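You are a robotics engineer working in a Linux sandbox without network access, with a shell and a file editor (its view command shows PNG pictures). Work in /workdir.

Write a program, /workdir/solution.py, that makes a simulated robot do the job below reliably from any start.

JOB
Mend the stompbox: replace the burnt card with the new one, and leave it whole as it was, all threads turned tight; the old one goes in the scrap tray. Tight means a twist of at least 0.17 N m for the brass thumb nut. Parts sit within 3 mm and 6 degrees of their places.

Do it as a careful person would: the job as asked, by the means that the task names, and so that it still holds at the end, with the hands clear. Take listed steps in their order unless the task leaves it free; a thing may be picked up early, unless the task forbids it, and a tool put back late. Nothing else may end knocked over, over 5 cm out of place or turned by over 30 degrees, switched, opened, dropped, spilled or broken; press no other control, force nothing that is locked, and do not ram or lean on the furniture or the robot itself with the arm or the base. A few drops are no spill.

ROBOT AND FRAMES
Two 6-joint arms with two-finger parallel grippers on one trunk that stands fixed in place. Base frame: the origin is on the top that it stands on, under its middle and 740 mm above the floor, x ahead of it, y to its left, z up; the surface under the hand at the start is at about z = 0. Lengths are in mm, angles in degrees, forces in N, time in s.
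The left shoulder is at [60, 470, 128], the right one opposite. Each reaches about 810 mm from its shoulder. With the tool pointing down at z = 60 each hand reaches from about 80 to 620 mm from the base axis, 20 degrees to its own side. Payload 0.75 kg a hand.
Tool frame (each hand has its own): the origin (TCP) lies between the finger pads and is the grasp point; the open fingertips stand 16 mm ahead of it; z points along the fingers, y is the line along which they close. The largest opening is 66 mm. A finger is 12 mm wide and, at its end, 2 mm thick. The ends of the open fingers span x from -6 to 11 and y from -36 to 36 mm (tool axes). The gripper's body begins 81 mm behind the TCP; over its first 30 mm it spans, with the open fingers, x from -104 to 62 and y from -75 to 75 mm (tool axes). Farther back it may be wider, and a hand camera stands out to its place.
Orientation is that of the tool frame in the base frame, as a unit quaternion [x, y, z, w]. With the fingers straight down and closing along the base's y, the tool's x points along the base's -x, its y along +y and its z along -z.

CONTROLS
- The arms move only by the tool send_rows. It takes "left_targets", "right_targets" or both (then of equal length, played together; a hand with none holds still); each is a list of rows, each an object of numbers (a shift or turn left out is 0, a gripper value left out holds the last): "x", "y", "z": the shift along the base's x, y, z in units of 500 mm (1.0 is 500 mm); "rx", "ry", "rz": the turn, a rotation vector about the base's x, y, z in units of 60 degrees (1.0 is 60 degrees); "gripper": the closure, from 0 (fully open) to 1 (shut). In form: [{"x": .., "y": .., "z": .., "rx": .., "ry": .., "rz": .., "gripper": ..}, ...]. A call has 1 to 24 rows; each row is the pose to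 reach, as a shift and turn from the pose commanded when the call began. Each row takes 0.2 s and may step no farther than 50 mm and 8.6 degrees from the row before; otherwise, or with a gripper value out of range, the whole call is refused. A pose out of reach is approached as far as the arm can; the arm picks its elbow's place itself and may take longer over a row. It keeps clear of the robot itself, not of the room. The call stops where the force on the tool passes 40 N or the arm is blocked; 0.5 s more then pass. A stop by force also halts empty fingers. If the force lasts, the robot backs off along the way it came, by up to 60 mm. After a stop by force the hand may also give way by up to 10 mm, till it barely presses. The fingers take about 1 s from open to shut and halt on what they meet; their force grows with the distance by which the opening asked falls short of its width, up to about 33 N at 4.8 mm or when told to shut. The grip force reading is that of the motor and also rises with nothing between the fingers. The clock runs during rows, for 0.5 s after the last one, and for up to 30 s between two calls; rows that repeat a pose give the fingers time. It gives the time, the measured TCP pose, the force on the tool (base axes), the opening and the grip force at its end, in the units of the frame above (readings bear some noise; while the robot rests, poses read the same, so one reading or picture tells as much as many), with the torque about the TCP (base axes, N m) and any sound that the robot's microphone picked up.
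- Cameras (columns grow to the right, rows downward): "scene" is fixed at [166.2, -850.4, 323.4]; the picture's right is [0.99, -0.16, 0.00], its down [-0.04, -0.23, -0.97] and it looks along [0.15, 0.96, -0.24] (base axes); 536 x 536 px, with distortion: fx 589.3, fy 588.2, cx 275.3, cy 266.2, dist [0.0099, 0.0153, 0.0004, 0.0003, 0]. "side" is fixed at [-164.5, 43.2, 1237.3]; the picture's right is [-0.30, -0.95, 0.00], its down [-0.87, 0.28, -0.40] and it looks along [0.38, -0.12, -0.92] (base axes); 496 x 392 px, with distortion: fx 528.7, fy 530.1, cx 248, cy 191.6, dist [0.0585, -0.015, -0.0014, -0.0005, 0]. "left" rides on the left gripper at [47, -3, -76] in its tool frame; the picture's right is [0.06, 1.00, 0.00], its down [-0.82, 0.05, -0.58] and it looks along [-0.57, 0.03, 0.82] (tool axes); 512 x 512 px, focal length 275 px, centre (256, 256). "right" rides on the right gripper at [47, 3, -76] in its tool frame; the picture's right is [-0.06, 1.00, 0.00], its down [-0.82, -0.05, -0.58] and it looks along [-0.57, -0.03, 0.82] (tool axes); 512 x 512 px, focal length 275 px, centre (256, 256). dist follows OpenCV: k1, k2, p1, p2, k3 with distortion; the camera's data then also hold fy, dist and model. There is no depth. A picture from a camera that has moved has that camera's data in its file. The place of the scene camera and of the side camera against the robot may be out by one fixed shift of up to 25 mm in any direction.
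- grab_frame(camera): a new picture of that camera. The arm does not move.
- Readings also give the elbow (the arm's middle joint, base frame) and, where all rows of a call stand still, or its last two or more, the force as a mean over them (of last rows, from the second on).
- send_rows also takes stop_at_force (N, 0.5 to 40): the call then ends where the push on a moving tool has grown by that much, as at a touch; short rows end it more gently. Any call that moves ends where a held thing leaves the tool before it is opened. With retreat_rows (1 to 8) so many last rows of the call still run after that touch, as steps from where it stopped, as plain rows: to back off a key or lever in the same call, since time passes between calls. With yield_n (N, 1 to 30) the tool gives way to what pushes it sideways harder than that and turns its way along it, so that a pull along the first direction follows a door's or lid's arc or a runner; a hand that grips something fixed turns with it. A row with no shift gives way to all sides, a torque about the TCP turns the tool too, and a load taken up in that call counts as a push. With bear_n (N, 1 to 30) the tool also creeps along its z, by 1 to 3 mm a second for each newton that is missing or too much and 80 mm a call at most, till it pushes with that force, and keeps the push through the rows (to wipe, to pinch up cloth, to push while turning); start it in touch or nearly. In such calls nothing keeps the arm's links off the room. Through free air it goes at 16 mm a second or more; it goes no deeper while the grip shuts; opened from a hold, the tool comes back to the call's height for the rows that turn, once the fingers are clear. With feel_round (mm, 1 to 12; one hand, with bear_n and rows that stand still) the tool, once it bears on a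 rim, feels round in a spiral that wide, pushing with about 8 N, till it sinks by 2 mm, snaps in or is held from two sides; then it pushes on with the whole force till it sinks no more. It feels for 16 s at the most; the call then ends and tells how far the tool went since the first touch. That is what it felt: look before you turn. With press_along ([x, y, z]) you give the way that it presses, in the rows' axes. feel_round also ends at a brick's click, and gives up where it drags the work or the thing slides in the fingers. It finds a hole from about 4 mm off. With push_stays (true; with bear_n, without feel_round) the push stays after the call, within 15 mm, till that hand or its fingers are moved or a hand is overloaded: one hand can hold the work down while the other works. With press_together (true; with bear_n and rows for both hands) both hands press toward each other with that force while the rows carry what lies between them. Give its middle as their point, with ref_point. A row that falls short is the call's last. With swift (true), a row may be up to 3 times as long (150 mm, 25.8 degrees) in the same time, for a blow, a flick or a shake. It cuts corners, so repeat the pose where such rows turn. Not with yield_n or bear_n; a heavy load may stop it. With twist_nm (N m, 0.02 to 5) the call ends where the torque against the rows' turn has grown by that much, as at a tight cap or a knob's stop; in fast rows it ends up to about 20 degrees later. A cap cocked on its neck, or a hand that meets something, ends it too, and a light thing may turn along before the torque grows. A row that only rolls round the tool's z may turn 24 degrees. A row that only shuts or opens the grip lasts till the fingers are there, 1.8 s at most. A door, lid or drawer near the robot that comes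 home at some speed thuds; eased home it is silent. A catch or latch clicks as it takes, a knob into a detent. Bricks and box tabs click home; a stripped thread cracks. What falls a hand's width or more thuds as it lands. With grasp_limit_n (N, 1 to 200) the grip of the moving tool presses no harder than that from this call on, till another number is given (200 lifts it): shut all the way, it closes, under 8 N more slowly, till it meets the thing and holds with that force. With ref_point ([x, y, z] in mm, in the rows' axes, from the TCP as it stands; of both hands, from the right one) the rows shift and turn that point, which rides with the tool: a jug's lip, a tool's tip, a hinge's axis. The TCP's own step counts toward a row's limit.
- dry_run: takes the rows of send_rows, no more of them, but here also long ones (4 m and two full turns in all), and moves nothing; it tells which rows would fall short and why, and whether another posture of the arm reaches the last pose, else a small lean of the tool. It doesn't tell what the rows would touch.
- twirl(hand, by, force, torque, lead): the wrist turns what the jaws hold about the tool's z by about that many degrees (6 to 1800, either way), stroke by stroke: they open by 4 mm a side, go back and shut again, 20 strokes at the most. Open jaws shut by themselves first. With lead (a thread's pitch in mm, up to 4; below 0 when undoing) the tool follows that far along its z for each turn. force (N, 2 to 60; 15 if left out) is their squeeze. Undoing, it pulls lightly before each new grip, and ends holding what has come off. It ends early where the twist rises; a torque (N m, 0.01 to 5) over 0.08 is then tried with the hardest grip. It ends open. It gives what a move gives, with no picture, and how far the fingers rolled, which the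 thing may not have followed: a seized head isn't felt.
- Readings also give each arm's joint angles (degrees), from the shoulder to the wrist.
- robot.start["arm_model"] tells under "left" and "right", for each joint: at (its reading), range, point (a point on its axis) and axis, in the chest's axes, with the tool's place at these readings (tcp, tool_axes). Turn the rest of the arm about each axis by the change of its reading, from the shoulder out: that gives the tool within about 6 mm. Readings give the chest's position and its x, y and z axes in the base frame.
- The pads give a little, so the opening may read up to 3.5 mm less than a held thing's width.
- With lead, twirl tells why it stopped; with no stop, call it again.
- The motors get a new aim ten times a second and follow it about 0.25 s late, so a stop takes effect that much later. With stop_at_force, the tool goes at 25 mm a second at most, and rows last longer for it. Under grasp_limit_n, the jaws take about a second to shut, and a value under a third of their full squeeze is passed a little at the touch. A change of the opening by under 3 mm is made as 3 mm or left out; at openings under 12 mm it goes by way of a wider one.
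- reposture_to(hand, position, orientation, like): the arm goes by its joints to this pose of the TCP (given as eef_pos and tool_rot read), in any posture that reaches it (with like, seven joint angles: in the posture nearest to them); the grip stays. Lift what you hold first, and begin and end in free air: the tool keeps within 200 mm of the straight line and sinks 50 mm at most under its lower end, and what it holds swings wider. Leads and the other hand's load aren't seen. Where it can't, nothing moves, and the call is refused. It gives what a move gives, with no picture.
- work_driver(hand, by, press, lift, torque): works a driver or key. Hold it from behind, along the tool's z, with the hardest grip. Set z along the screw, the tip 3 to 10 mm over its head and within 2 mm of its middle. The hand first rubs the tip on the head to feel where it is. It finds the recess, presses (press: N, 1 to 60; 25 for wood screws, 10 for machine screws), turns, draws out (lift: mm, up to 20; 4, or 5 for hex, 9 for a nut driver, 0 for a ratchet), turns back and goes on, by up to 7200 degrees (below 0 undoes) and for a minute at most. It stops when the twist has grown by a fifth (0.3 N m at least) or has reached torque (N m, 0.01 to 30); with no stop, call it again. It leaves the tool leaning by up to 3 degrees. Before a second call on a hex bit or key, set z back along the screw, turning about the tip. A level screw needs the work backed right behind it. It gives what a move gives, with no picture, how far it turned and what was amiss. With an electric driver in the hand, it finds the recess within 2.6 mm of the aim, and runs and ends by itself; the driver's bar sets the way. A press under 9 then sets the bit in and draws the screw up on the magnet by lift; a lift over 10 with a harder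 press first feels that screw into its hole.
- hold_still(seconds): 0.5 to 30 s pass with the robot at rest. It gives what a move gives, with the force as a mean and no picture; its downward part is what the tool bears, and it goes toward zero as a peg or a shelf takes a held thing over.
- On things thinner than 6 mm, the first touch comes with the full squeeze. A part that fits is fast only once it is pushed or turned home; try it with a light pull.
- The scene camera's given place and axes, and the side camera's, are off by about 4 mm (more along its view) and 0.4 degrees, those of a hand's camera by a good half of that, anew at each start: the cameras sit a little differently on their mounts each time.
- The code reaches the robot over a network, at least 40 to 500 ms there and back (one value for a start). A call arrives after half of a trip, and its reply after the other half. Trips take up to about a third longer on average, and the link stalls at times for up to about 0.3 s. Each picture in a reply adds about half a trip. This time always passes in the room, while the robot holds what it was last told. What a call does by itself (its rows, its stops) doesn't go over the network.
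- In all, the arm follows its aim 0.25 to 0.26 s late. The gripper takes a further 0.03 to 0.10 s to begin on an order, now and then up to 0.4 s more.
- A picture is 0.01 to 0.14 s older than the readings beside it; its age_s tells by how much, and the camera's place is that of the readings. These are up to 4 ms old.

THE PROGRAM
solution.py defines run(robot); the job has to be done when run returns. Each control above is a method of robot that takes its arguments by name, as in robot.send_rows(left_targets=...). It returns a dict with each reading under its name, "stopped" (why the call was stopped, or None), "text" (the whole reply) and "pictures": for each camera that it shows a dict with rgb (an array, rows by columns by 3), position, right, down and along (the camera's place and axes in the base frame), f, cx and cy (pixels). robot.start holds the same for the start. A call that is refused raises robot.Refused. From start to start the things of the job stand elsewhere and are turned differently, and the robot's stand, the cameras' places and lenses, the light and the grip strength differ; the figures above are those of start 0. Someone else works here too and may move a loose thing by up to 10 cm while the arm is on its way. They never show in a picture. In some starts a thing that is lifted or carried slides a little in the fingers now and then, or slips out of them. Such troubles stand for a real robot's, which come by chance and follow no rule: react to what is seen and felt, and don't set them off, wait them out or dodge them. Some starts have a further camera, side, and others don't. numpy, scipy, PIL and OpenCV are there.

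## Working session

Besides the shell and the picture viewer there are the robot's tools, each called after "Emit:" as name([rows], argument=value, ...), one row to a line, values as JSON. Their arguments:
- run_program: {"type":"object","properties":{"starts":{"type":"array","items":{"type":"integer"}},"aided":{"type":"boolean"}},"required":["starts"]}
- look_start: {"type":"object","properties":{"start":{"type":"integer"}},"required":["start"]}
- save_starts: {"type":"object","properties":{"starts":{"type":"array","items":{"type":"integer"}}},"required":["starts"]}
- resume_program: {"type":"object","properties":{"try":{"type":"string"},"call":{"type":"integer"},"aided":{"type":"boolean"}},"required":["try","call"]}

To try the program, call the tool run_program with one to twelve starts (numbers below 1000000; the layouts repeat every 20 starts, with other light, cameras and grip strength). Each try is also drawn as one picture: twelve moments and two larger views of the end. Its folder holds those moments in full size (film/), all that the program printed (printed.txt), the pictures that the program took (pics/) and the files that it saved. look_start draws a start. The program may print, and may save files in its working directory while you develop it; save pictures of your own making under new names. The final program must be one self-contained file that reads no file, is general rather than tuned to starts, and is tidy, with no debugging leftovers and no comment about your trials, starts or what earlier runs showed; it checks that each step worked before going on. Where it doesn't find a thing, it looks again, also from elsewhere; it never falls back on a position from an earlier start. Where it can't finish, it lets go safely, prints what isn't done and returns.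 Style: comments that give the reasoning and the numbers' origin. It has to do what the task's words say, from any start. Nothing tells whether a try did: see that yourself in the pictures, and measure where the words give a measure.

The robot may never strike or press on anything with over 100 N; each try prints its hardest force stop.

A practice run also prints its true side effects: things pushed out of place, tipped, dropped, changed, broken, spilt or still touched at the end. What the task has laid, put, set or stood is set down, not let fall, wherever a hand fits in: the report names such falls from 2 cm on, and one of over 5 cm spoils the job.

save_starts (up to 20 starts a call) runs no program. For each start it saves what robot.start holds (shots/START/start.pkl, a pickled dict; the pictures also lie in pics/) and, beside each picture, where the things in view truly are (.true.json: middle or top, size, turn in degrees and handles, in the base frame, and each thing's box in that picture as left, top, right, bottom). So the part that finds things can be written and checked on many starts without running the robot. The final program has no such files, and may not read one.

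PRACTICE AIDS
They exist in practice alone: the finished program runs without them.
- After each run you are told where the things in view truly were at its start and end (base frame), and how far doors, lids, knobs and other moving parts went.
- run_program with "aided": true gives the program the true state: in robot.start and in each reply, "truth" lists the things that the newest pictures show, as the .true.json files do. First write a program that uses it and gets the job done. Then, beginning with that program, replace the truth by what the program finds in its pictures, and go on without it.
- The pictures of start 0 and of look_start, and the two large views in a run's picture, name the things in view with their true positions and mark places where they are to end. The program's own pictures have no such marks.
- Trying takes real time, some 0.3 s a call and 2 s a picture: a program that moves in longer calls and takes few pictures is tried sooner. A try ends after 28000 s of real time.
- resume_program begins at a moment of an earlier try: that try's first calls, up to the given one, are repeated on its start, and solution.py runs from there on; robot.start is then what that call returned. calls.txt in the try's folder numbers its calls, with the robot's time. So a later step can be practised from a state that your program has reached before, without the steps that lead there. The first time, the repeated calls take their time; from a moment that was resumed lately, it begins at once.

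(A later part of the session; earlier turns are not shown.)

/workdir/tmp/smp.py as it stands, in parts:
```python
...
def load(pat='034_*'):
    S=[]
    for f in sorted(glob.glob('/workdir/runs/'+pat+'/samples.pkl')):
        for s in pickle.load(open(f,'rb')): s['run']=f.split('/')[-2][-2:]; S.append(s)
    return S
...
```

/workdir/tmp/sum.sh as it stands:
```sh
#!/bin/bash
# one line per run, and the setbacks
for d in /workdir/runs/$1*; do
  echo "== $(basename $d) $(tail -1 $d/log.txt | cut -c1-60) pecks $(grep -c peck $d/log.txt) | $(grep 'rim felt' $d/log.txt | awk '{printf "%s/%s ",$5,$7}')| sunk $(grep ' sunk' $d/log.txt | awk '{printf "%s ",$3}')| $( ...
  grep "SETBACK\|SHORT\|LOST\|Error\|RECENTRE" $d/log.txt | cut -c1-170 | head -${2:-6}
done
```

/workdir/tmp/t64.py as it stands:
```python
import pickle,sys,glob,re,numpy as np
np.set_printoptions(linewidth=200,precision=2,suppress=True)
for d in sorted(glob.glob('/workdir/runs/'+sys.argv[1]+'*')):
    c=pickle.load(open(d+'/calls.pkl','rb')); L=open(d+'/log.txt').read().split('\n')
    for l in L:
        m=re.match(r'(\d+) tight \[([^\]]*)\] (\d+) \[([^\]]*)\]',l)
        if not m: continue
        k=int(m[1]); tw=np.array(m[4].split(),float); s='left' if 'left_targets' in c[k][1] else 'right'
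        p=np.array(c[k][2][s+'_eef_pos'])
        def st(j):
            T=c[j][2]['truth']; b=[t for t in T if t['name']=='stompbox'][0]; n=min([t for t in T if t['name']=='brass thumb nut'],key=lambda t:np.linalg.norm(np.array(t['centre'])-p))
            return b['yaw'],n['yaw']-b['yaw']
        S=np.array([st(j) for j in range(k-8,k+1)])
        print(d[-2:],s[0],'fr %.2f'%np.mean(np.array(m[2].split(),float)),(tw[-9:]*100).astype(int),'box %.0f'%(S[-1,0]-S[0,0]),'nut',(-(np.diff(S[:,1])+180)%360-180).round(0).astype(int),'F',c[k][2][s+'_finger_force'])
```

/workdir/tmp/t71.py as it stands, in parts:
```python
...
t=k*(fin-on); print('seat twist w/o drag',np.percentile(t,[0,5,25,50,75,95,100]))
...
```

Emit:
run_program(starts=[200,201,202,203,204,205,206,207,208,209,210,211], aided=true)

```text
start 200: the program ran to its end; ended at 1111 s after 600 calls; force stops 0; side effects: none; picture: runs/055_start200/film.png
truly, at the start (base frame, mm): stompbox middle [238.0, -70.0, 29.0], turned -42.0 degrees; stompbox cover middle [260.0, -45.0, 28.0], turned -42.0 degrees; new card middle [344.0, 157.0, 22.0], turned -94.0 degrees; brass thumb nut middle [219.0, -8.0, 55.0], turned -42.0 degrees; brass thumb nut middle [302.0, -83.0, 55.0], turned -42.0 degrees; scrap tray top [361.0, -273.0, 4.0], turned -73.0 degrees; scrap tray middle [361.0, -273.0, 13.0], turned -73.0 degrees; spares board middle [332.0, 158.0, 8.0], turned -94.0 degrees; blue synth plug middle [320.0, -506.0, 7.0], turned -90.0 degrees; blue synth lead middle [436.0, -518.0, 2.0]; blue synth plug middle [320.0, -531.0, 7.0], turned -90.0 degrees; green synth plug middle [320.0, -552.0, 7.0], turned -90.0 degrees; green synth lead middle [436.0, -564.0, 2.0]; green synth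 plug middle [320.0, -577.0, 7.0], turned -90.0 degrees; white synth plug middle [320.0, -598.0, 7.0], turned -90.0 degrees; stompbox leaflet middle [633.0, -27.0, 133.0], turned -85.0 degrees
truly, at the end (base frame, mm): stompbox middle [229.0, -71.0, 29.0], turned -39.0 degrees; stompbox cover middle [250.0, -45.0, 28.0], turned -39.0 degrees; new card middle [250.0, -45.0, 22.0], turned -39.0 degrees; brass thumb nut middle [206.0, -10.0, 55.0], turned 162.0 degrees; brass thumb nut middle [294.0, -81.0, 55.0], turned 138.0 degrees; burnt card middle [363.0, -276.0, 17.0], turned -73.0 degrees; scrap tray top [361.0, -273.0, 4.0], turned -73.0 degrees; red synth plug middle [320.0, 405.0, 7.0], turned -90.0 degrees; red synth plug middle [320.0, 430.0, 7.0], turned -90.0 degrees; scrap tray middle [361.0, -273.0, 13.0], turned -73.0 degrees; yellow synth plug middle [320.0, 452.0, 7.0], turned -90.0 degrees; blue synth plug middle [320.0, -506.0, 7.0], turned -90.0 degrees; spares board middle [332.0, 158.0, 8.0], turned -94.0 degrees; blue synth plug middle [320.0, -531.0, 7.0], turned -90.0 degrees; green synth plug middle [320.0, -552.0, 7.0], turned -90.0 degrees; red synth lead middle [436.0, 418.0, 2.0]
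Setback: the cover was lost from sight.
The stompbox is mended.

start 201: the program ran to its end; ended at 1247 s after 646 calls; force stops 0; side effects: none; picture: runs/055_start201/film.png
truly, at the start (base frame, mm): stompbox middle [396.0, 21.0, 29.0], turned -98.0 degrees; stompbox cover middle [428.0, 16.0, 28.0], turned -98.0 degrees; new card middle [353.0, 229.0, 22.0], turned -91.0 degrees; brass thumb nut middle [436.0, 72.0, 55.0], turned -98.0 degrees; brass thumb nut middle [421.0, -39.0, 55.0], turned -98.0 degrees; scrap tray top [348.0, -203.0, 4.0], turned -80.0 degrees; scrap tray middle [348.0, -203.0, 13.0], turned -80.0 degrees; spares board middle [341.0, 229.0, 8.0], turned -91.0 degrees; stompbox leaflet middle [616.0, 0.0, 133.0], turned -80.0 degrees; red synth plug middle [320.0, 455.0, 7.0], turned -90.0 degrees; blue synth plug middle [320.0, -456.0, 7.0], turned -90.0 degrees; red synth plug middle [320.0, 480.0, 7.0], turned -90.0 degrees; red synth lead middle [436.0, 468.0, 2.0]; yellow synth plug middle [320.0, 502.0, 7.0], turned -90.0 degrees; blue synth plug middle [320.0, -481.0, 7.0], turned -90.0 degrees; blue synth lead middle [436.0, -468.0, 2.0]
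truly, at the end (base frame, mm): stompbox middle [395.0, 23.0, 29.0], turned -98.0 degrees; stompbox cover middle [427.0, 18.0, 28.0], turned -98.0 degrees; new card middle [428.0, 19.0, 22.0], turned -98.0 degrees; brass thumb nut middle [435.0, 74.0, 55.0], turned 103.0 degrees; brass thumb nut middle [420.0, -37.0, 55.0], turned 93.0 degrees; burnt card middle [353.0, -201.0, 17.0], turned -79.0 degrees; scrap tray top [348.0, -203.0, 4.0], turned -80.0 degrees; spares board middle [341.0, 229.0, 8.0], turned -91.0 degrees; red synth plug middle [320.0, 455.0, 7.0], turned -90.0 degrees; blue synth plug middle [320.0, -456.0, 7.0], turned -90.0 degrees; red synth plug middle [320.0, 480.0, 7.0], turned -90.0 degrees; blue synth plug middle [320.0, -481.0, 7.0], turned -90.0 degrees; scrap tray middle [348.0, -203.0, 13.0], turned -80.0 degrees; yellow synth plug middle [320.0, 502.0, 7.0], turned -90.0 degrees; green synth plug middle [320.0, -502.0, 7.0], turned -90.0 degrees; yellow synth plug middle [320.0, 526.0, 7.0], turned -90.0 degrees
Setback: the thumb nut was lost from sight.
The stompbox is mended.

start 202: the program ran to its end; ended at 1032 s after 607 calls; force stops 0; side effects: none; picture: runs/055_start202/film.png
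truly, at the start (base frame, mm): stompbox middle [190.0, -7.0, 29.0], turned -94.0 degrees; stompbox cover middle [223.0, -9.0, 28.0], turned -94.0 degrees; new card middle [308.0, 237.0, 22.0], turned -54.0 degrees; brass thumb nut middle [227.0, 47.0, 55.0], turned -94.0 degrees; brass thumb nut middle [219.0, -65.0, 55.0], turned -94.0 degrees; scrap tray top [313.0, -199.0, 4.0], turned -74.0 degrees; scrap tray middle [313.0, -199.0, 13.0], turned -74.0 degrees; spares board middle [298.0, 230.0, 8.0], turned -54.0 degrees; stompbox leaflet middle [591.0, -22.0, 133.0], turned -87.0 degrees; blue synth plug middle [270.0, -456.0, 7.0], turned -90.0 degrees; red synth plug middle [270.0, 455.0, 7.0], turned -90.0 degrees; blue synth lead middle [386.0, -468.0, 2.0]; red synth lead middle [386.0, 468.0, 2.0]; red synth plug middle [270.0, 480.0, 7.0], turned -90.0 degrees; yellow synth plug middle [270.0, 502.0, 7.0], turned -90.0 degrees; green synth lead middle [386.0, -514.0, 2.0]
truly, at the end (base frame, mm): stompbox middle [191.0, -4.0, 29.0], turned -94.0 degrees; stompbox cover middle [223.0, -7.0, 28.0], turned -94.0 degrees; new card middle [223.0, -6.0, 22.0], turned -94.0 degrees; brass thumb nut middle [227.0, 50.0, 55.0], turned 120.0 degrees; brass thumb nut middle [220.0, -62.0, 55.0], turned 115.0 degrees; burnt card middle [314.0, -200.0, 17.0], turned -76.0 degrees; scrap tray top [313.0, -198.0, 4.0], turned -74.0 degrees; spares board middle [298.0, 230.0, 8.0], turned -54.0 degrees; blue synth plug middle [270.0, -456.0, 7.0], turned -90.0 degrees; red synth plug middle [270.0, 455.0, 7.0], turned -90.0 degrees; blue synth plug middle [270.0, -481.0, 7.0], turned -90.0 degrees; red synth plug middle [270.0, 480.0, 7.0], turned -90.0 degrees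; scrap tray middle [313.0, -198.0, 13.0], turned -74.0 degrees; green synth plug middle [270.0, -502.0, 7.0], turned -90.0 degrees; yellow synth plug middle [270.0, 502.0, 7.0], turned -90.0 degrees; green synth plug middle [270.0, -527.0, 7.0], turned -90.0 degrees
Setback: the thumb nut slipped out of the fingers.
The stompbox is mended.

start 203: the program ran to its end; ended at 1111 s after 611 calls; force stops 0; side effects: none; picture: runs/055_start203/film.png
truly, at the start (base frame, mm): stompbox middle [282.0, 59.0, 29.0], turned -70.0 degrees; stompbox cover middle [313.0, 71.0, 28.0], turned -70.0 degrees; new card middle [246.0, 276.0, 22.0], turned -76.0 degrees; brass thumb nut middle [294.0, 123.0, 55.0], turned -70.0 degrees; brass thumb nut middle [332.0, 18.0, 55.0], turned -70.0 degrees; scrap tray top [261.0, -188.0, 4.0], turned -68.0 degrees; scrap tray middle [261.0, -188.0, 13.0], turned -68.0 degrees; stompbox leaflet middle [533.0, 42.0, 133.0], turned -93.0 degrees; spares board middle [235.0, 273.0, 8.0], turned -76.0 degrees; blue synth lead middle [336.0, -418.0, 2.0]; blue synth plug middle [220.0, -406.0, 7.0], turned -90.0 degrees; blue synth plug middle [220.0, -431.0, 7.0], turned -90.0 degrees; red synth plug middle [220.0, 506.0, 7.0], turned -90.0 degrees; green synth lead middle [336.0, -464.0, 2.0]; green synth plug middle [220.0, -452.0, 7.0], turned -90.0 degrees; red synth lead middle [336.0, 518.0, 2.0]
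truly, at the end (base frame, mm): stompbox middle [276.0, 54.0, 29.0], turned -72.0 degrees; stompbox cover middle [309.0, 63.0, 28.0], turned -72.0 degrees; new card middle [308.0, 64.0, 22.0], turned -72.0 degrees; brass thumb nut middle [291.0, 117.0, 55.0], turned 176.0 degrees; brass thumb nut middle [325.0, 11.0, 55.0], turned 162.0 degrees; burnt card middle [252.0, -194.0, 17.0], turned -65.0 degrees; scrap tray top [261.0, -188.0, 4.0], turned -68.0 degrees; spares board middle [235.0, 273.0, 8.0], turned -76.0 degrees; blue synth plug middle [220.0, -406.0, 7.0], turned -90.0 degrees; blue synth plug middle [220.0, -431.0, 7.0], turned -90.0 degrees; green synth plug middle [220.0, -452.0, 7.0], turned -90.0 degrees; scrap tray middle [261.0, -188.0, 13.0], turned -68.0 degrees; green synth plug middle [220.0, -477.0, 7.0], turned -90.0 degrees; blue synth lead middle [336.0, -418.0, 2.0]; white synth plug middle [220.0, -498.0, 7.0], turned -90.0 degrees; red synth plug middle [220.0, 506.0, 7.0], turned -90.0 degrees
Setback: the thumb nut was lost from sight.
The stompbox is mended.

start 204: the program ran to its end; ended at 958 s after 553 calls; force stops 0; side effects: none; picture: runs/055_start204/film.png
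truly, at the start (base frame, mm): stompbox middle [163.0, 19.0, 29.0], turned -55.0 degrees; stompbox cover middle [190.0, 37.0, 28.0], turned -55.0 degrees; new card middle [300.0, 208.0, 22.0], turned -97.0 degrees; brass thumb nut middle [158.0, 83.0, 55.0], turned -55.0 degrees; brass thumb nut middle [222.0, -9.0, 55.0], turned -55.0 degrees; scrap tray top [313.0, -190.0, 4.0], turned -86.0 degrees; scrap tray middle [313.0, -190.0, 13.0], turned -86.0 degrees; spares board middle [288.0, 209.0, 8.0], turned -97.0 degrees; stompbox leaflet middle [562.0, -13.0, 133.0], turned -78.0 degrees; red synth plug middle [270.0, 455.0, 7.0], turned -90.0 degrees; red synth lead middle [386.0, 468.0, 2.0]; red synth plug middle [270.0, 480.0, 7.0], turned -90.0 degrees; yellow synth plug middle [270.0, 502.0, 7.0], turned -90.0 degrees; yellow synth lead middle [386.0, 514.0, 2.0]; yellow synth plug middle [270.0, 526.0, 7.0], turned -90.0 degrees; blue synth plug middle [270.0, -456.0, 7.0], turned -90.0 degrees
truly, at the end (base frame, mm): stompbox middle [163.0, 21.0, 29.0], turned -53.0 degrees; stompbox cover middle [190.0, 40.0, 28.0], turned -54.0 degrees; new card middle [190.0, 41.0, 22.0], turned -53.0 degrees; brass thumb nut middle [157.0, 86.0, 55.0], turned 158.0 degrees; brass thumb nut middle [223.0, -4.0, 55.0], turned 126.0 degrees; burnt card middle [315.0, -188.0, 17.0], turned -84.0 degrees; scrap tray top [313.0, -190.0, 4.0], turned -86.0 degrees; red synth plug middle [270.0, 455.0, 7.0], turned -90.0 degrees; blue synth plug middle [270.0, -456.0, 7.0], turned -90.0 degrees; spares board middle [288.0, 209.0, 8.0], turned -97.0 degrees; red synth plug middle [270.0, 480.0, 7.0], turned -90.0 degrees; blue synth plug middle [270.0, -481.0,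 7.0], turned -90.0 degrees; scrap tray middle [313.0, -190.0, 13.0], turned -86.0 degrees; yellow synth plug middle [270.0, 502.0, 7.0], turned -90.0 degrees; green synth plug middle [270.0, -502.0, 7.0], turned -90.0 degrees; yellow synth plug middle [270.0, 526.0, 7.0], turned -90.0 degrees
The stompbox is mended.

start 205: the program ran to its end; ended at 1044 s after 597 calls; force stops 0; side effects: none; picture: runs/055_start205/film.png
truly, at the start (base frame, mm): stompbox middle [205.0, 20.0, 29.0], turned -148.0 degrees; stompbox cover middle [223.0, -8.0, 28.0], turned -148.0 degrees; new card middle [355.0, 235.0, 22.0], turned -96.0 degrees; brass thumb nut middle [270.0, 22.0, 55.0], turned -148.0 degrees; brass thumb nut middle [176.0, -38.0, 55.0], turned -148.0 degrees; scrap tray top [345.0, -234.0, 4.0], turned -94.0 degrees; spares board middle [343.0, 236.0, 8.0], turned -96.0 degrees; scrap tray middle [345.0, -234.0, 13.0], turned -94.0 degrees; red synth plug middle [320.0, 455.0, 7.0], turned -90.0 degrees; stompbox leaflet middle [618.0, 18.0, 133.0], turned -79.0 degrees; red synth lead middle [436.0, 468.0, 2.0]; red synth plug middle [320.0, 480.0, 7.0], turned -90.0 degrees; blue synth plug middle [320.0, -456.0, 7.0], turned -90.0 degrees; yellow synth plug middle [320.0, 502.0, 7.0], turned -90.0 degrees; yellow synth lead middle [436.0, 514.0, 2.0]; blue synth plug middle [320.0, -481.0, 7.0], turned -90.0 degrees
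truly, at the end (base frame, mm): stompbox middle [204.0, 34.0, 29.0], turned -149.0 degrees; stompbox cover middle [221.0, 7.0, 28.0], turned -149.0 degrees; new card middle [221.0, 6.0, 22.0], turned -150.0 degrees; brass thumb nut middle [269.0, 35.0, 55.0], turned 66.0 degrees; brass thumb nut middle [173.0, -23.0, 55.0], turned 61.0 degrees; burnt card middle [348.0, -236.0, 17.0], turned -94.0 degrees; scrap tray top [345.0, -234.0, 4.0], turned -94.0 degrees; spares board middle [343.0, 236.0, 8.0], turned -96.0 degrees; red synth plug middle [320.0, 455.0, 7.0], turned -90.0 degrees; blue synth plug middle [320.0, -456.0, 7.0], turned -90.0 degrees; scrap tray middle [345.0, -234.0, 13.0], turned -94.0 degrees; red synth plug middle [320.0, 480.0, 7.0], turned -90.0 degrees; blue synth plug middle [320.0, -481.0, 7.0], turned -90.0 degrees; yellow synth plug middle [320.0, 502.0, 7.0], turned -90.0 degrees; green synth plug middle [320.0, -502.0, 7.0], turned -90.0 degrees; green synth plug middle [320.0, -527.0, 7.0], turned -90.0 degrees
Setback: the thumb nut was lost from sight.
The stompbox is mended.

start 206: the program ran to its end; ended at 996 s after 580 calls; force stops 0; side effects: none; picture: runs/055_start206/film.png
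truly, at the start (base frame, mm): stompbox middle [356.0, -21.0, 29.0], turned -66.0 degrees; stompbox cover middle [386.0, -8.0, 28.0], turned -66.0 degrees; new card middle [309.0, 230.0, 22.0], turned -79.0 degrees; brass thumb nut middle [363.0, 43.0, 55.0], turned -66.0 degrees; brass thumb nut middle [409.0, -59.0, 55.0], turned -66.0 degrees; scrap tray top [290.0, -231.0, 4.0], turned -121.0 degrees; spares board middle [297.0, 228.0, 8.0], turned -79.0 degrees; scrap tray middle [290.0, -231.0, 13.0], turned -121.0 degrees; stompbox leaflet middle [575.0, 3.0, 133.0], turned -92.0 degrees; blue synth plug middle [270.0, -456.0, 7.0], turned -90.0 degrees; blue synth lead middle [386.0, -468.0, 2.0]; blue synth plug middle [270.0, -481.0, 7.0], turned -90.0 degrees; red synth lead middle [386.0, 468.0, 2.0]; green synth plug middle [270.0, -502.0, 7.0], turned -90.0 degrees
truly, at the end (base frame, mm): stompbox middle [356.0, -20.0, 29.0], turned -64.0 degrees; stompbox cover middle [386.0, -4.0, 28.0], turned -64.0 degrees; new card middle [386.0, -6.0, 22.0], turned -64.0 degrees; brass thumb nut middle [361.0, 45.0, 55.0], turned 146.0 degrees; brass thumb nut middle [411.0, -56.0, 55.0], turned 109.0 degrees; burnt card middle [293.0, -232.0, 17.0], turned -121.0 degrees; scrap tray top [290.0, -231.0, 4.0], turned -121.0 degrees; scrap tray middle [290.0, -231.0, 13.0], turned -121.0 degrees; blue synth plug middle [270.0, -456.0, 7.0], turned -90.0 degrees; spares board middle [297.0, 228.0, 8.0], turned -79.0 degrees; blue synth plug middle [270.0, -481.0, 7.0], turned -90.0 degrees; green synth plug middle [270.0, -502.0, 7.0], turned -90.0 degrees; green synth plug middle [270.0, -527.0, 7.0], turned -90.0 degrees; white synth plug middle [270.0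, -548.0, 7.0], turned -90.0 degrees; blue synth lead middle [386.0, -468.0, 2.0]; red synth lead middle [386.0, 468.0, 2.0]
The stompbox is mended.

start 207: the program ran to its end; ended at 1003 s after 587 calls; force stops 0; side effects: none; picture: runs/055_start207/film.png
truly, at the start (base frame, mm): stompbox middle [179.0, 66.0, 29.0], turned -59.0 degrees; stompbox cover middle [207.0, 83.0, 28.0], turned -59.0 degrees; new card middle [263.0, 258.0, 22.0], turned -85.0 degrees; brass thumb nut middle [178.0, 131.0, 55.0], turned -59.0 degrees; brass thumb nut middle [236.0, 35.0, 55.0], turned -59.0 degrees; scrap tray top [242.0, -181.0, 4.0], turned -57.0 degrees; stompbox leaflet middle [521.0, 31.0, 133.0], turned -94.0 degrees; scrap tray middle [242.0, -181.0, 13.0], turned -57.0 degrees; spares board middle [251.0, 257.0, 8.0], turned -85.0 degrees; red synth lead middle [336.0, 518.0, 2.0]; red synth plug middle [220.0, 506.0, 7.0], turned -90.0 degrees; red synth plug middle [220.0, 530.0, 7.0], turned -90.0 degrees; yellow synth lead middle [336.0, 564.0, 2.0]; yellow synth plug middle [220.0, 552.0, 7.0], turned -90.0 degrees; yellow synth plug middle [220.0, 577.0, 7.0], turned -90.0 degrees; purple synth lead middle [336.0, 610.0, 2.0]
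truly, at the end (base frame, mm): stompbox middle [178.0, 56.0, 29.0], turned -60.0 degrees; stompbox cover middle [208.0, 72.0, 28.0], turned -60.0 degrees; new card middle [206.0, 73.0, 22.0], turned -60.0 degrees; brass thumb nut middle [179.0, 121.0, 55.0], turned 160.0 degrees; brass thumb nut middle [234.0, 24.0, 55.0], turned 131.0 degrees; burnt card middle [244.0, -181.0, 17.0], turned -57.0 degrees; scrap tray top [242.0, -181.0, 4.0], turned -57.0 degrees; blue synth plug middle [220.0, -406.0, 7.0], turned -90.0 degrees; spares board middle [251.0, 257.0, 8.0], turned -85.0 degrees; blue synth plug middle [220.0, -431.0, 7.0], turned -90.0 degrees; green synth plug middle [220.0, -452.0, 7.0], turned -90.0 degrees; scrap tray middle [242.0, -181.0, 13.0], turned -57.0 degrees; green synth plug middle [220.0, -477.0, 7.0], turned -90.0 degrees; red synth plug middle [220.0, 506.0, 7.0], turned -90.0 degrees; white synth plug middle [220.0, -498.0, 7.0], turned -90.0 degrees; blue synth lead middle [336.0, -418.0, 2.0]
The stompbox is mended.

start 208: the program ran to its end; ended at 981 s after 565 calls; force stops 0; side effects: none; picture: runs/055_start208/film.png
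truly, at the start (base frame, mm): stompbox middle [344.0, 72.0, 29.0], turned -139.0 degrees; stompbox cover middle [366.0, 47.0, 28.0], turned -139.0 degrees; new card middle [303.0, 274.0, 22.0], turned -109.0 degrees; brass thumb nut middle [408.0, 84.0, 55.0], turned -139.0 degrees; brass thumb nut middle [323.0, 10.0, 55.0], turned -139.0 degrees; scrap tray top [292.0, -156.0, 4.0], turned -80.0 degrees; scrap tray middle [292.0, -156.0, 13.0], turned -80.0 degrees; spares board middle [292.0, 278.0, 8.0], turned -109.0 degrees; stompbox leaflet middle [573.0, 30.0, 133.0], turned -91.0 degrees; blue synth lead middle [386.0, -418.0, 2.0]; red synth plug middle [270.0, 506.0, 7.0], turned -90.0 degrees; blue synth plug middle [270.0, -431.0, 7.0], turned -90.0 degrees; red synth lead middle [386.0, 518.0, 2.0]; red synth plug middle [270.0, 530.0, 7.0], turned -90.0 degrees; green synth plug middle [270.0, -451.0, 7.0], turned -90.0 degrees
truly, at the end (base frame, mm): stompbox middle [343.0, 81.0, 29.0], turned -140.0 degrees; stompbox cover middle [365.0, 56.0, 28.0], turned -141.0 degrees; new card middle [364.0, 56.0, 22.0], turned -140.0 degrees; brass thumb nut middle [407.0, 92.0, 55.0], turned 65.0 degrees; brass thumb nut middle [321.0, 20.0, 55.0], turned 81.0 degrees; burnt card middle [299.0, -161.0, 17.0], turned -79.0 degrees; scrap tray top [292.0, -156.0, 4.0], turned -80.0 degrees; blue synth plug middle [270.0, -405.0, 7.0], turned -90.0 degrees; spares board middle [292.0, 278.0, 8.0], turned -109.0 degrees; blue synth plug middle [270.0, -431.0, 7.0], turned -90.0 degrees; green synth plug middle [270.0, -451.0, 7.0], turned -90.0 degrees; green synth plug middle [270.0, -477.0, 7.0], turned -90.0 degrees; white synth plug middle [270.0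, -497.0, 7.0], turned -90.0 degrees; red synth plug middle [270.0, 506.0, 7.0], turned -90.0 degrees; scrap tray middle [292.0, -156.0, 13.0], turned -80.0 degrees; white synth plug middle [270.0, -523.0, 7.0], turned -90.0 degrees
The stompbox is mended.

start 209: the program ran to its end; ended at 1056 s after 568 calls; force stops 0; side effects: none; picture: runs/055_start209/film.png
truly, at the start (base frame, mm): stompbox middle [239.0, 29.0, 29.0], turned -125.0 degrees; stompbox cover middle [266.0, 10.0, 28.0], turned -125.0 degrees; new card middle [360.0, 213.0, 22.0], turned -87.0 degrees; brass thumb nut middle [299.0, 55.0, 55.0], turned -125.0 degrees; brass thumb nut middle [234.0, -36.0, 55.0], turned -125.0 degrees; scrap tray top [360.0, -227.0, 4.0], turned -89.0 degrees; spares board middle [348.0, 212.0, 8.0], turned -87.0 degrees; scrap tray middle [360.0, -227.0, 13.0], turned -89.0 degrees; red synth plug middle [320.0, 455.0, 7.0], turned -90.0 degrees; red synth lead middle [436.0, 468.0, 2.0]; red synth plug middle [320.0, 480.0, 7.0], turned -90.0 degrees; stompbox leaflet middle [649.0, -9.0, 133.0], turned -93.0 degrees; yellow synth plug middle [320.0, 502.0, 7.0], turned -90.0 degrees; yellow synth lead middle [436.0, 514.0, 2.0]; yellow synth plug middle [320.0, 526.0, 7.0], turned -90.0 degrees; purple synth plug middle [320.0, 548.0, 7.0], turned -90.0 degrees
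truly, at the end (base frame, mm): stompbox middle [238.0, 34.0, 29.0], turned -128.0 degrees; stompbox cover middle [264.0, 12.0, 28.0], turned -129.0 degrees; new card middle [264.0, 14.0, 22.0], turned -129.0 degrees; brass thumb nut middle [298.0, 58.0, 55.0], turned 66.0 degrees; brass thumb nut middle [229.0, -30.0, 55.0], turned 72.0 degrees; burnt card middle [354.0, -233.0, 17.0], turned -89.0 degrees; scrap tray top [360.0, -227.0, 4.0], turned -89.0 degrees; red synth plug middle [320.0, 455.0, 7.0], turned -90.0 degrees; red synth plug middle [320.0, 480.0, 7.0], turned -90.0 degrees; spares board middle [348.0, 212.0, 8.0], turned -87.0 degrees; blue synth plug middle [320.0, -456.0, 7.0], turned -90.0 degrees; scrap tray middle [360.0, -227.0, 13.0], turned -89.0 degrees; yellow synth plug middle [320.0, 502.0, 7.0], turned -90.0 degrees; blue synth plug middle [320.0, -481.0, 7.0], turned -90.0 degrees; green synth plug middle [320.0, -502.0, 7.0], turned -90.0 degrees; yellow synth plug middle [320.0, 526.0, 7.0], turned -90.0 degrees
The stompbox is mended.

start 210: the program ran to its end; ended at 1063 s after 578 calls; force stops 0; side effects: none; picture: runs/055_start210/film.png
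truly, at the start (base frame, mm): stompbox middle [217.0, -1.0, 29.0], turned -97.0 degrees; stompbox cover middle [250.0, -5.0, 28.0], turned -97.0 degrees; new card middle [308.0, 236.0, 22.0], turned -102.0 degrees; brass thumb nut middle [257.0, 50.0, 55.0], turned -97.0 degrees; brass thumb nut middle [242.0, -61.0, 55.0], turned -97.0 degrees; scrap tray top [292.0, -204.0, 4.0], turned -74.0 degrees; spares board middle [296.0, 239.0, 8.0], turned -102.0 degrees; scrap tray middle [292.0, -204.0, 13.0], turned -74.0 degrees; stompbox leaflet middle [573.0, 27.0, 133.0], turned -96.0 degrees; red synth plug middle [270.0, 455.0, 7.0], turned -90.0 degrees; red synth lead middle [386.0, 468.0, 2.0]; red synth plug middle [270.0, 480.0, 7.0], turned -90.0 degrees; yellow synth plug middle [270.0, 502.0, 7.0], turned -90.0 degrees; yellow synth lead middle [386.0, 514.0, 2.0]; blue synth plug middle [270.0, -456.0, 7.0], turned -90.0 degrees; yellow synth plug middle [270.0, 526.0, 7.0], turned -90.0 degrees
truly, at the end (base frame, mm): stompbox middle [215.0, 0.0, 29.0], turned -98.0 degrees; stompbox cover middle [249.0, -4.0, 28.0], turned -97.0 degrees; new card middle [248.0, -5.0, 22.0], turned -98.0 degrees; brass thumb nut middle [255.0, 51.0, 55.0], turned 108.0 degrees; brass thumb nut middle [241.0, -60.0, 55.0], turned 105.0 degrees; burnt card middle [292.0, -201.0, 17.0], turned -73.0 degrees; scrap tray top [292.0, -204.0, 4.0], turned -74.0 degrees; spares board middle [296.0, 238.0, 8.0], turned -102.0 degrees; blue synth plug middle [270.0, -456.0, 7.0], turned -90.0 degrees; red synth plug middle [270.0, 455.0, 7.0], turned -90.0 degrees; scrap tray middle [292.0, -204.0, 13.0], turned -74.0 degrees; blue synth plug middle [270.0, -481.0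, 7.0], turned -90.0 degrees; red synth plug middle [270.0, 480.0, 7.0], turned -90.0 degrees; green synth plug middle [270.0, -502.0, 7.0], turned -90.0 degrees; yellow synth plug middle [270.0, 502.0, 7.0], turned -90.0 degrees; green synth plug middle [270.0, -527.0, 7.0], turned -90.0 degrees
The stompbox is mended.

start 211: the program ran to its end; ended at 1123 s after 575 calls; force stops 0; side effects: none; picture: runs/055_start211/film.png
truly, at the start (base frame, mm): stompbox middle [340.0, -27.0, 29.0], turned -66.0 degrees; stompbox cover middle [370.0, -14.0, 28.0], turned -66.0 degrees; new card middle [305.0, 166.0, 22.0], turned -115.0 degrees; brass thumb nut middle [347.0, 37.0, 55.0], turned -66.0 degrees; brass thumb nut middle [393.0, -65.0, 55.0], turned -66.0 degrees; scrap tray top [312.0, -237.0, 4.0], turned -96.0 degrees; scrap tray middle [312.0, -237.0, 13.0], turned -96.0 degrees; spares board middle [294.0, 171.0, 8.0], turned -115.0 degrees; stompbox leaflet middle [590.0, -42.0, 133.0], turned -84.0 degrees; blue synth plug middle [270.0, -506.0, 7.0], turned -90.0 degrees; blue synth lead middle [386.0, -518.0, 2.0]; blue synth plug middle [270.0, -531.0, 7.0], turned -90.0 degrees; green synth plug middle [270.0, -552.0, 7.0], turned -90.0 degrees; green synth lead middle [386.0, -564.0, 2.0]; red synth plug middle [270.0, 405.0, 7.0], turned -90.0 degrees; green synth plug middle [270.0, -577.0, 7.0], turned -90.0 degrees
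truly, at the end (base frame, mm): stompbox middle [329.0, -36.0, 29.0], turned -64.0 degrees; stompbox cover middle [359.0, -21.0, 28.0], turned -64.0 degrees; new card middle [358.0, -21.0, 22.0], turned -64.0 degrees; brass thumb nut middle [334.0, 29.0, 55.0], turned 148.0 degrees; brass thumb nut middle [383.0, -72.0, 55.0], turned 128.0 degrees; burnt card middle [312.0, -237.0, 17.0], turned -95.0 degrees; scrap tray top [312.0, -237.0, 4.0], turned -96.0 degrees; red synth plug middle [270.0, 405.0, 7.0], turned -90.0 degrees; red synth plug middle [270.0, 430.0, 7.0], turned -90.0 degrees; yellow synth plug middle [270.0, 452.0, 7.0], turned -90.0 degrees; scrap tray middle [312.0, -237.0, 13.0], turned -96.0 degrees; yellow synth plug middle [270.0, 476.0, 7.0], turned -90.0 degrees; purple synth plug middle [270.0, 498.0, 7.0], turned -90.0 degrees; spares board middle [294.0, 171.0, 8.0], turned -115.0 degrees; blue synth plug middle [270.0, -506.0, 7.0], turned -90.0 degrees; purple synth plug middle [270.0, 522.0, 7.0], turned -90.0 degrees
The stompbox is mended.
```

```bash
cd /workdir; bash tmp/sum.sh 055 5; grep -h "stray at\|close \|any grip" runs/055_start20[0-5]/log.txt | cut -c1-130; python tmp/t64.py 055 | tail -30 | cut -c1-150
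```

```text
== 055_start200 600 ===== end cpu 37 t=1111 pecks 3 | 6.2/7 0.3/12 11.3/10 11.2/10 | sunk 5.8 11.7 4.2 4.2 | The stompbox is mended.
277   #38 LOST TRACK cover 0.00 0
277 SETBACK the cover was lost from sight
403 RECENTRE [-4.6  1.6]
409   #58 LOST TRACK stompbox 0.09 36
419 RECENTRE [-3.5  0.6]
== 055_start201 646 ===== end cpu 41 t=1246 pecks 5 | 6.3/7 -0.2/12 10.8/10 9.8/10 | sunk 6.0 12.2 4.6 4.4 | The stompbox is mended.
343   #47 LOST TRACK thumb nut 0.00 0
343 SETBACK the thumb nut was lost from sight
== 055_start202 607 ===== end cpu 37 t=1032 pecks 13 | 6.9/7 0.3/12 11.7/10 10.9/10 | sunk 6.5 11.7 4.1 4.1 | The stompbox is mended.
117 SHORT stopped in row 5 (right hand): the held thing left the tool; the commanded pose is now the measured one {}
119 SETBACK the thumb nut slipped out of the fingers
== 055_start203 611 ===== end cpu 39 t=1111 pecks 5 | 6.1/7 0.3/12 10.2/10 11.1/10 | sunk 5.6 11.7 4.2 4.0 | The stompbox is mended.
440   #55 LOST TRACK thumb nut 0.00 0
440 SETBACK the thumb nut was lost from sight
== 055_start204 553 ===== end cpu 29 t=958 pecks 3 | 0.3/7 -0.0/12 12.1/10 8.8/10 | sunk 6.7 12.0 4.1 4.3 | The stompbox is mended.
== 055_start205 597 ===== end cpu 38 t=1044 pecks 4 | 6.8/7 -0.2/12 11.6/10 11.6/10 | sunk 6.6 12.2 4.2 4.1 | The stompbox is mended.
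434   #51 LOST TRACK thumb nut 0.00 0
434 SETBACK the thumb nut was lost from sight
== 055_start206 580 ===== end cpu 27 t=996 pecks 3 | 0.5/7 -0.2/12 11.4/10 9.8/10 | sunk 6.5 12.2 4.1 4.3 | The stompbox is mended.
381 RECENTRE [3.8 1.7]
== 055_start207 587 ===== end cpu 29 t=1003 pecks 5 | 0.0/7 -0.4/12 12.6/10 9.9/10 | sunk 7.0 12.4 4.2 4.2 | The stompbox is mended.
== 055_start208 565 ===== end cpu 24 t=980 pecks 2 | 0.6/7 0.7/12 12.2/10 11.5/10 | sunk 6.4 11.3 4.0 4.2 | The stompbox is mended.
== 055_start209 568 ===== end cpu 24 t=1056 pecks 4 | 6.9/7 0.3/12 11.1/10 11.3/10 | sunk 6.4 11.7 4.4 4.5 | The stompbox is mended.
370 RECENTRE [3.7 2.8]
== 055_start210 578 ===== end cpu 27 t=1063 pecks 4 | 6.6/7 0.3/12 10.3/10 10.1/10 | sunk 5.7 11.7 4.3 4.3 | The stompbox is mended.
== 055_start211 575 ===== end cpu 26 t=1122 pecks 4 | 6.8/7 0.8/12 12.1/10 14.8/10 | sunk 6.5 11.2 4.0 4.4 | The stompbox is mended.
388 RECENTRE [4.5 3. ]
287   #42 close cover 0.52 [  71.08 -201.79   22.4 ] tilt 173 (np.float64(1.0), 166)
287   stray at [  68.92 -200.76    2.57] tilt 2 room 113 reach 269
356   #51 close thumb nut 0.51 [276.48 141.98   4.16] tilt 7 ([np.float64(1.0), np.float64(1.0), np.float64(1.0)], [np.False_, np.
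356   stray at [276.62 141.78  -4.11] tilt 0 room 16 reach 393
356 any grip cost 27 25 tilt 0 against 0 squeeze 0
130   #17 close thumb nut 0.49 [ 184.45 -131.39   12.13] tilt 8 ([np.float64(1.0), np.float64(1.0), np.float64(1.0)], [np.False_, 
130   stray at [ 184.17 -131.39    3.86] tilt 0 room 40 reach 361
451   #59 close thumb nut 0.47 [243.26 -78.81  17.21] tilt 7 ([np.float64(1.0), np.float64(1.0), np.float64(1.0)], [np.False_, np.
451   stray at [243.22 -79.07   8.94] tilt 0 room 27 reach 579
451 any grip cost 0 25 tilt 0 against 0 squeeze 0
445   #55 close thumb nut 0.49 [291.6  -32.73   6.64] tilt 5 ([np.float64(1.0), np.float64(1.0), np.float64(1.0)], [np.False_, np.
445   stray at [291.76 -32.61  -1.62] tilt 0 room 23 reach 495
445 any grip cost 45 25 tilt 0 against 0 squeeze 0
00 r fr 0.09 [11 11 18 20 21 23 24 25 36] box 0 nut [3 3 3 2 2 2 3 2] F 32.6
00 r fr 0.09 [ 4  6  5  7 12 16 22 26 42] box -1 nut [3 3 2 3 3 2 3 1] F 32.6
01 l fr 0.10 [ 7  1  7 12 16 18 26 31 30] box 0 nut [3 3 3 2 3 2 2 2] F 32.2
01 r fr 0.10 [10 13  7 11 13 17 28 28 30] box 0 nut [3 3 3 3 3 3 3 2] F 32.8
02 l fr 0.10 [21 24 20 25 18  0 13 27 32] box 0 nut [3 2 0 0 0 0 1 0] F 33.4
02 r fr 0.10 [ 9 10  5 17 16 17 32 31 40] box 0 nut [4 2 4 3 3 2 2 2] F 33.2
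03 l fr 0.08 [ 7  3 15 19 24 17 28 22 32] box 0 nut [3 3 3 3 2 1 2 1] F 33.1
03 l fr 0.08 [10  9 16 16 15 22 31 28 34] box 0 nut [3 3 3 3 2 1 2 1] F 33.0
04 l fr 0.06 [15  8 12 10 15 20 27 28 30] box 0 nut [3 3 3 3 3 2 3 2] F 33.4
04 r fr 0.10 [ 8  6  6  9 15 17 20 34 31] box 0 nut [3 3 3 2 3 2 2 2] F 31.9
05 l fr 0.08 [14  9 18 17 20 20 28 21 36] box 0 nut [3 3 3 2 2 2 2 2] F 33.1
05 l fr 0.08 [11 10 10 15 17 25 19 34 41] box 0 nut [3 3 3 3 2 3 2 2] F 33.6
06 l fr 0.09 [ 9 13 13 14 18 16 24 28 36] box 0 nut [3 3 3 3 3 2 2 3] F 32.8
06 r fr 0.11 [ 6  5 10 15 18 21 28 32 41] box -1 nut [3 3 3 2 3 2 1 2] F 32.9
07 l fr 0.12 [ 5 10 15 18 23 25 22 31 38] box 0 nut [2 3 3 2 2 2 1 2] F 33.2
07 r fr 0.12 [ 7  5  8 15 15 21 25 35 34] box 0 nut [3 3 2 3 2 3 2 3] F 32.6
08 l fr 0.08 [11 11 13 19 20 19 28 28 34] box -1 nut [2 3 3 3 2 1 2 1] F 33.4
08 l fr 0.09 [ 5 10  9 12 14 24 25 31 34] box 0 nut [3 3 3 2 4 2 2 2] F 33.2
09 l fr 0.05 [ 9  8 17 15 18 20 25 34 32] box 0 nut [4 2 3 3 3 3 2 2] F 32.7
09 l fr 0.08 [ 7 10 10  9 14 18 18 36 35] box 0 nut [3 3 3 3 3 3 2 2] F 33.3
10 l fr 0.12 [11  9  4 14 15 21 28 25 38] box 0 nut [3 3 3 3 3 3 1 2] F 32.6
10 r fr 0.10 [ 4  9  6 13 16 18 28 24 36] box 0 nut [3 3 3 3 3 2 2 2] F 33.0
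11 l fr 0.11 [ 7  7  9 14 21 21 23 28 32] box -1 nut [3 3 3 1 3 2 3 1] F 33.0
11 r fr 0.11 [ 4  3 11 13 17 13 27 26 30] box 0 nut [2 3 3 3 3 3 2 2] F 33.3
```

```bash
cd /workdir; cat tmp/t71.py; grep -n "tight" runs/055_start202/log.txt | cut -c1-260; python tmp/t71.py 055 | tail -30 | cut -c1-150
```

```text
import pickle,sys,glob,re,numpy as np
from scipy.spatial.transform import Rotation as R
np.set_printoptions(linewidth=200,precision=3,suppress=True)
rows=[];ends=[]
for d in sorted(sum([glob.glob('/workdir/runs/'+p+'*') for p in sys.argv[1:]],[])):
    c=pickle.load(open(d+'/calls.pkl','rb')); L=open(d+'/log.txt').read().split('\n')
    k0=None
    for l in L:
        m=re.match(r'(\d+) sunk .* off axis',l)
        if m: k0=int(m[1])
        m=re.match(r'(\d+) tight \[([^\]]*)\] (\d+) \[([^\]]*)\]',l)
        if not m: continue
        k=int(m[1]); n=int(m[3]); s='left' if 'left_targets' in c[k][1] else 'right'
        fr=np.mean(np.array(m[2].split(),float)[1:]); p=np.array(c[k][2][s+'_eef_pos'])
        def rel(j):
            T=c[j][2]['truth']; b=[t for t in T if t['name']=='stompbox'][0]; u=min([t for t in T if t['name']=='brass thumb nut'],key=lambda t:np.linalg.norm(np.array(t['centre'])-p))
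            return u['yaw']-b['yaw']
        def tw(j):
            r=c[j][2]; return -R.from_quat(r[s+'_tool_rot']).as_matrix()[:,2]@r[s+'_torque']-fr
        try: r0=rel(k0); A=np.array([((r0-rel(j)+180)%360-180,tw(j)) for j in range(k-min(n,22)+1,k+1)]); fin=(r0-rel(k+1)+180)%360-180
        except Exception as e: print('skip',d[-12:]); continue
        rows.append(A); ends.append((d[-12:],fin,A[-3:,1].mean()))
    del c
# align each nut by its own onset
from scipy.optimize import minimize_scalar
k,drag=0.014,0.04
for it in range(4):
    on=[]
    for A in rows:
        g=np.arange(A[-1,0]-45,A[-1,0],0.25); e=[np.sum((A[:,1]-drag-k*np.maximum(A[:,0]-x,0))**2) for x in g]; on.append(g[np.argmin(e)])
    X=np.concatenate([np.maximum(A[:,0]-o,0) for A,o in zip(rows,on)]); Y=np.concatenate([A[:,1] for A in rows])
    k,drag=np.polyfit(X,Y,1)
on=np.array(on); fin=np.array([e[1] for e in ends])
print('n',len(rows),'k %.4f drag %.3f res %.3f'%(k,drag,np.std(Y-drag-k*X)))
print('onset after set-on: pct',np.percentile(on,[0,5,25,50,75,95,100]))
print('final turn after set-on',np.percentile(fin,[0,5,25,50,75,95,100]))
t=k*(fin-on); print('seat twist w/o drag',np.percentile(t,[0,5,25,50,75,95,100]))
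for i in np.argsort(t)[:5]: print(ends[i],on[i],'%.2f'%t[i])
for i in np.argsort(fin)[:5]: print('low final',ends[i],on[i],'%.2f'%t[i])
257:483 tight [0.15 0.1  0.09 0.07 0.09 0.09 0.14 0.09 0.1 ] 33 [0.11 0.21 0.24 0.2  0.25 0.18 0.   0.13 0.27 0.32]
258:483 tight  [223.7  48.1  71.6] f [0.2, -1.9, 2.8] tq -0.42 w 23.2 33.4 q6 25.2 lag -1.88  stompbox 190,-3,29/-93/0 brass thu 226,51,55/120/0 brass thu 187,-136,9/138/0
259:484 ===== tighten the first nut t=822
302:602 tight [0.09 0.11 0.08 0.09 0.14 0.07 0.14 0.1  0.12] 31 [0.07 0.09 0.1  0.05 0.17 0.16 0.17 0.32 0.31 0.4 ]
303:602 tight  [217.8 -57.8  71.5] f [-0.1, -2.3, 1.2] tq -0.50 w 23.4 33.2 q6 -30.8 lag 0.95  stompbox 191,-4,29/-94/0 brass thu 227,50,55/120/0 brass thu 220,-62,55/115/0
304:603 ===== tighten the second nut t=1023
n 24 k 0.0141 drag 0.040 res 0.037
onset after set-on: pct [-3.25  -1.5    0.     3.25  16.625 18.425 32.75 ]
final turn after set-on [16.   17.3  19.75 22.5  35.25 38.   50.  ]
seat twist w/o drag [0.19  0.244 0.264 0.275 0.286 0.302 0.303]
('055_start202', 16.0, np.float64(0.2408989279582218)) 2.5 0.19
('055_start204', 50.0, np.float64(0.28369488467831294)) 32.75 0.24
('055_start201', 35.0, np.float64(0.2909093021724881)) 17.25 0.25
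('055_start200', 21.0, np.float64(0.29934843020685525)) 3.25 0.25
('055_start203', 21.0, np.float64(0.27596798387536037)) 2.75 0.26
low final ('055_start202', 16.0, np.float64(0.2408989279582218)) 2.5 0.19
low final ('055_start204', 17.0, np.float64(0.28052833710186686)) -3.25 0.29
low final ('055_start205', 19.0, np.float64(0.28765686433845566)) -1.5 0.29
low final ('055_start206', 19.0, np.float64(0.2896435115275309)) -1.5 0.29
low final ('055_start211', 19.0, np.float64(0.27443125479320624)) -0.25 0.27
```

```bash
cd /workdir; cat > tmp/t76.py <<'EOF'
import pickle,sys,numpy as np
from scipy.spatial.transform import Rotation as R
c=pickle.load(open('/workdir/runs/055_start202/calls.pkl','rb'))
for j in range(466,486):
    r=c[j][2]; s='left'
    T=r['truth']; b=[t for t in T if t['name']=='stompbox'][0]; u=[t for t in T if t['name']=='brass thumb nut'][0]
    print(j,'t %.1f'%r['t'],'tw %.2f'%(-R.from_quat(r[s+'_tool_rot']).as_matrix()[:,2]@r[s+'_torque']),'q6',r[s+'_joint angles'][-1],'w',r[s+'_grip_width'],r[s+'_finger_force'],r[s+'_eef_pos'],r[s+'_ft_force'],'box',b['centre'],b['yaw'],'nut',u['centre'],u['yaw'],r['stopped'])
EOF
python tmp/t76.py; python tmp/t71.py 043 044 045 046 047 051 052 055 | cut -c1-150
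```

```text
466 t 801.1 tw 0.10 q6 74.9 w 23.8 32.9 [222.1, 48.1, 71.7] [-2.5, 6.1, 1.1] box [190.0, -3.0, 29.0] -93.0 nut [226.0, 51.0, 55.0] 152.0 None
467 t 802.2 tw 0.19 q6 72.3 w 23.8 33.0 [222.1, 48.2, 71.7] [-1.6, 5.3, 2.2] box [190.0, -3.0, 29.0] -93.0 nut [226.0, 51.0, 55.0] 150.0 None
468 t 803.4 tw 0.10 q6 68.8 w 23.8 33.1 [222.2, 48.2, 71.7] [-3.5, 8.2, 0.0] box [190.0, -3.0, 29.0] -93.0 nut [226.0, 51.0, 55.0] 146.0 None
469 t 804.6 tw 0.17 q6 66.6 w 23.8 33.4 [222.2, 48.2, 71.7] [-0.2, 0.1, 3.2] box [190.0, -3.0, 29.0] -93.0 nut [226.0, 51.0, 55.0] 144.0 None
470 t 805.7 tw 0.19 q6 63.6 w 23.8 33.4 [222.2, 48.3, 71.7] [-0.4, 1.7, 1.7] box [190.0, -3.0, 29.0] -93.0 nut [226.0, 51.0, 55.0] 141.0 None
471 t 806.9 tw 0.18 q6 60.4 w 23.8 32.8 [222.3, 48.3, 71.6] [0.0, 1.3, 2.7] box [190.0, -3.0, 29.0] -93.0 nut [226.0, 51.0, 55.0] 138.0 None
472 t 808.1 tw 0.13 q6 56.8 w 23.8 33.6 [222.3, 48.4, 71.7] [-0.9, 2.9, 2.7] box [190.0, -3.0, 29.0] -93.0 nut [226.0, 51.0, 55.0] 134.0 None
473 t 809.3 tw 0.23 q6 54.0 w 23.8 33.1 [222.3, 48.4, 71.7] [-1.2, 0.9, 2.6] box [190.0, -3.0, 29.0] -93.0 nut [226.0, 51.0, 55.0] 131.0 None
474 t 810.4 tw 0.21 q6 51.2 w 23.8 32.5 [222.4, 48.5, 71.7] [-0.4, 1.2, 2.6] box [190.0, -3.0, 29.0] -93.0 nut [226.0, 51.0, 55.0] 129.0 None
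475 t 811.6 tw 0.31 q6 48.6 w 23.8 33.1 [222.4, 48.5, 71.7] [-0.9, 2.0, 1.4] box [190.0, -3.0, 29.0] -93.0 nut [226.0, 51.0, 55.0] 126.0 None
476 t 812.8 tw 0.34 q6 45.7 w 24.0 32.9 [222.5, 48.5, 71.7] [0.1, 1.3, 0.1] box [190.0, -3.0, 29.0] -93.0 nut [226.0, 51.0, 55.0] 123.0 None
477 t 814.0 tw 0.30 q6 42.3 w 24.0 32.6 [222.9, 48.3, 71.6] [1.0, -3.0, 2.9] box [190.0, -3.0, 29.0] -93.0 nut [226.0, 51.0, 55.0] 121.0 None
478 t 815.1 tw 0.35 q6 39.5 w 23.8 33.0 [223.0, 48.3, 71.6] [-3.9, 8.8, -0.1] box [190.0, -3.0, 29.0] -93.0 nut [226.0, 51.0, 55.0] 121.0 None
479 t 816.3 tw 0.28 q6 36.3 w 23.8 33.5 [223.6, 48.1, 71.6] [-1.1, 1.5, 0.4] box [190.0, -3.0, 29.0] -93.0 nut [226.0, 51.0, 55.0] 121.0 None
480 t 817.5 tw 0.10 q6 32.8 w 23.6 33.0 [223.5, 48.3, 71.6] [-0.7, 4.6, -0.6] box [190.0, -3.0, 29.0] -93.0 nut [226.0, 51.0, 55.0] 121.0 None
481 t 818.6 tw 0.23 q6 30.1 w 23.4 33.0 [223.5, 48.3, 71.6] [-0.2, 1.4, 0.7] box [190.0, -3.0, 29.0] -93.0 nut [226.0, 51.0, 55.0] 121.0 None
482 t 819.8 tw 0.37 q6 27.4 w 23.2 33.2 [223.5, 48.3, 71.6] [-1.6, 4.5, 0.3] box [190.0, -3.0, 29.0] -93.0 nut [226.0, 51.0, 55.0] 120.0 None
483 t 821.0 tw 0.42 q6 25.0 w 23.2 33.4 [223.7, 48.1, 71.6] [0.2, -1.9, 2.8] box [190.0, -3.0, 29.0] -93.0 nut [226.0, 51.0, 55.0] 120.0 None
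484 t 822.0 tw 0.08 q6 23.9 w 36.3 0.1 [223.4, 47.3, 71.9] [0.7, -1.0, -0.2] box [190.0, -3.0, 29.0] -93.0 nut [226.0, 51.0, 55.0] 120.0 None
485 t 823.5 tw -0.02 q6 24.1 w 36.3 0.0 [223.4, 47.5, 99.0] [-0.5, -0.2, -0.1] box [190.0, -3.0, 29.0] -93.0 nut [226.0, 51.0, 55.0] 120.0 None
n 176 k 0.0145 drag 0.036 res 0.034
onset after set-on: pct [-3.25  -1.562  1.     5.5   16.    18.    32.75 ]
final turn after set-on [16.   18.   20.   24.   35.   37.25 50.  ]
seat twist w/o drag [0.195 0.242 0.263 0.275 0.286 0.304 0.315]
('055_start202', 16.0, np.float64(0.2408989279582218)) 2.5 0.20
('046_start107', 19.0, np.float64(0.22640831390922403)) 4.5 0.21
('046_start105', 32.0, np.float64(0.2439746985671062)) 17.25 0.21
('/043_start78', 34.0, np.float64(0.32831581014202027)) 19.25 0.21
('047_start117', 18.0, np.float64(0.2832499016624573)) 2.0 0.23
low final ('/044_start91', 16.0, np.float64(0.28174348998885895)) -0.75 0.24
low final ('051_start151', 16.0, np.float64(0.28833103709701696)) -3.0 0.27
low final ('055_start202', 16.0, np.float64(0.2408989279582218)) 2.5 0.20
low final ('/044_start95', 17.0, np.float64(0.2739506540170855)) 0.25 0.24
low final ('045_start112', 17.0, np.float64(0.2776443266816142)) -1.5 0.27
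```

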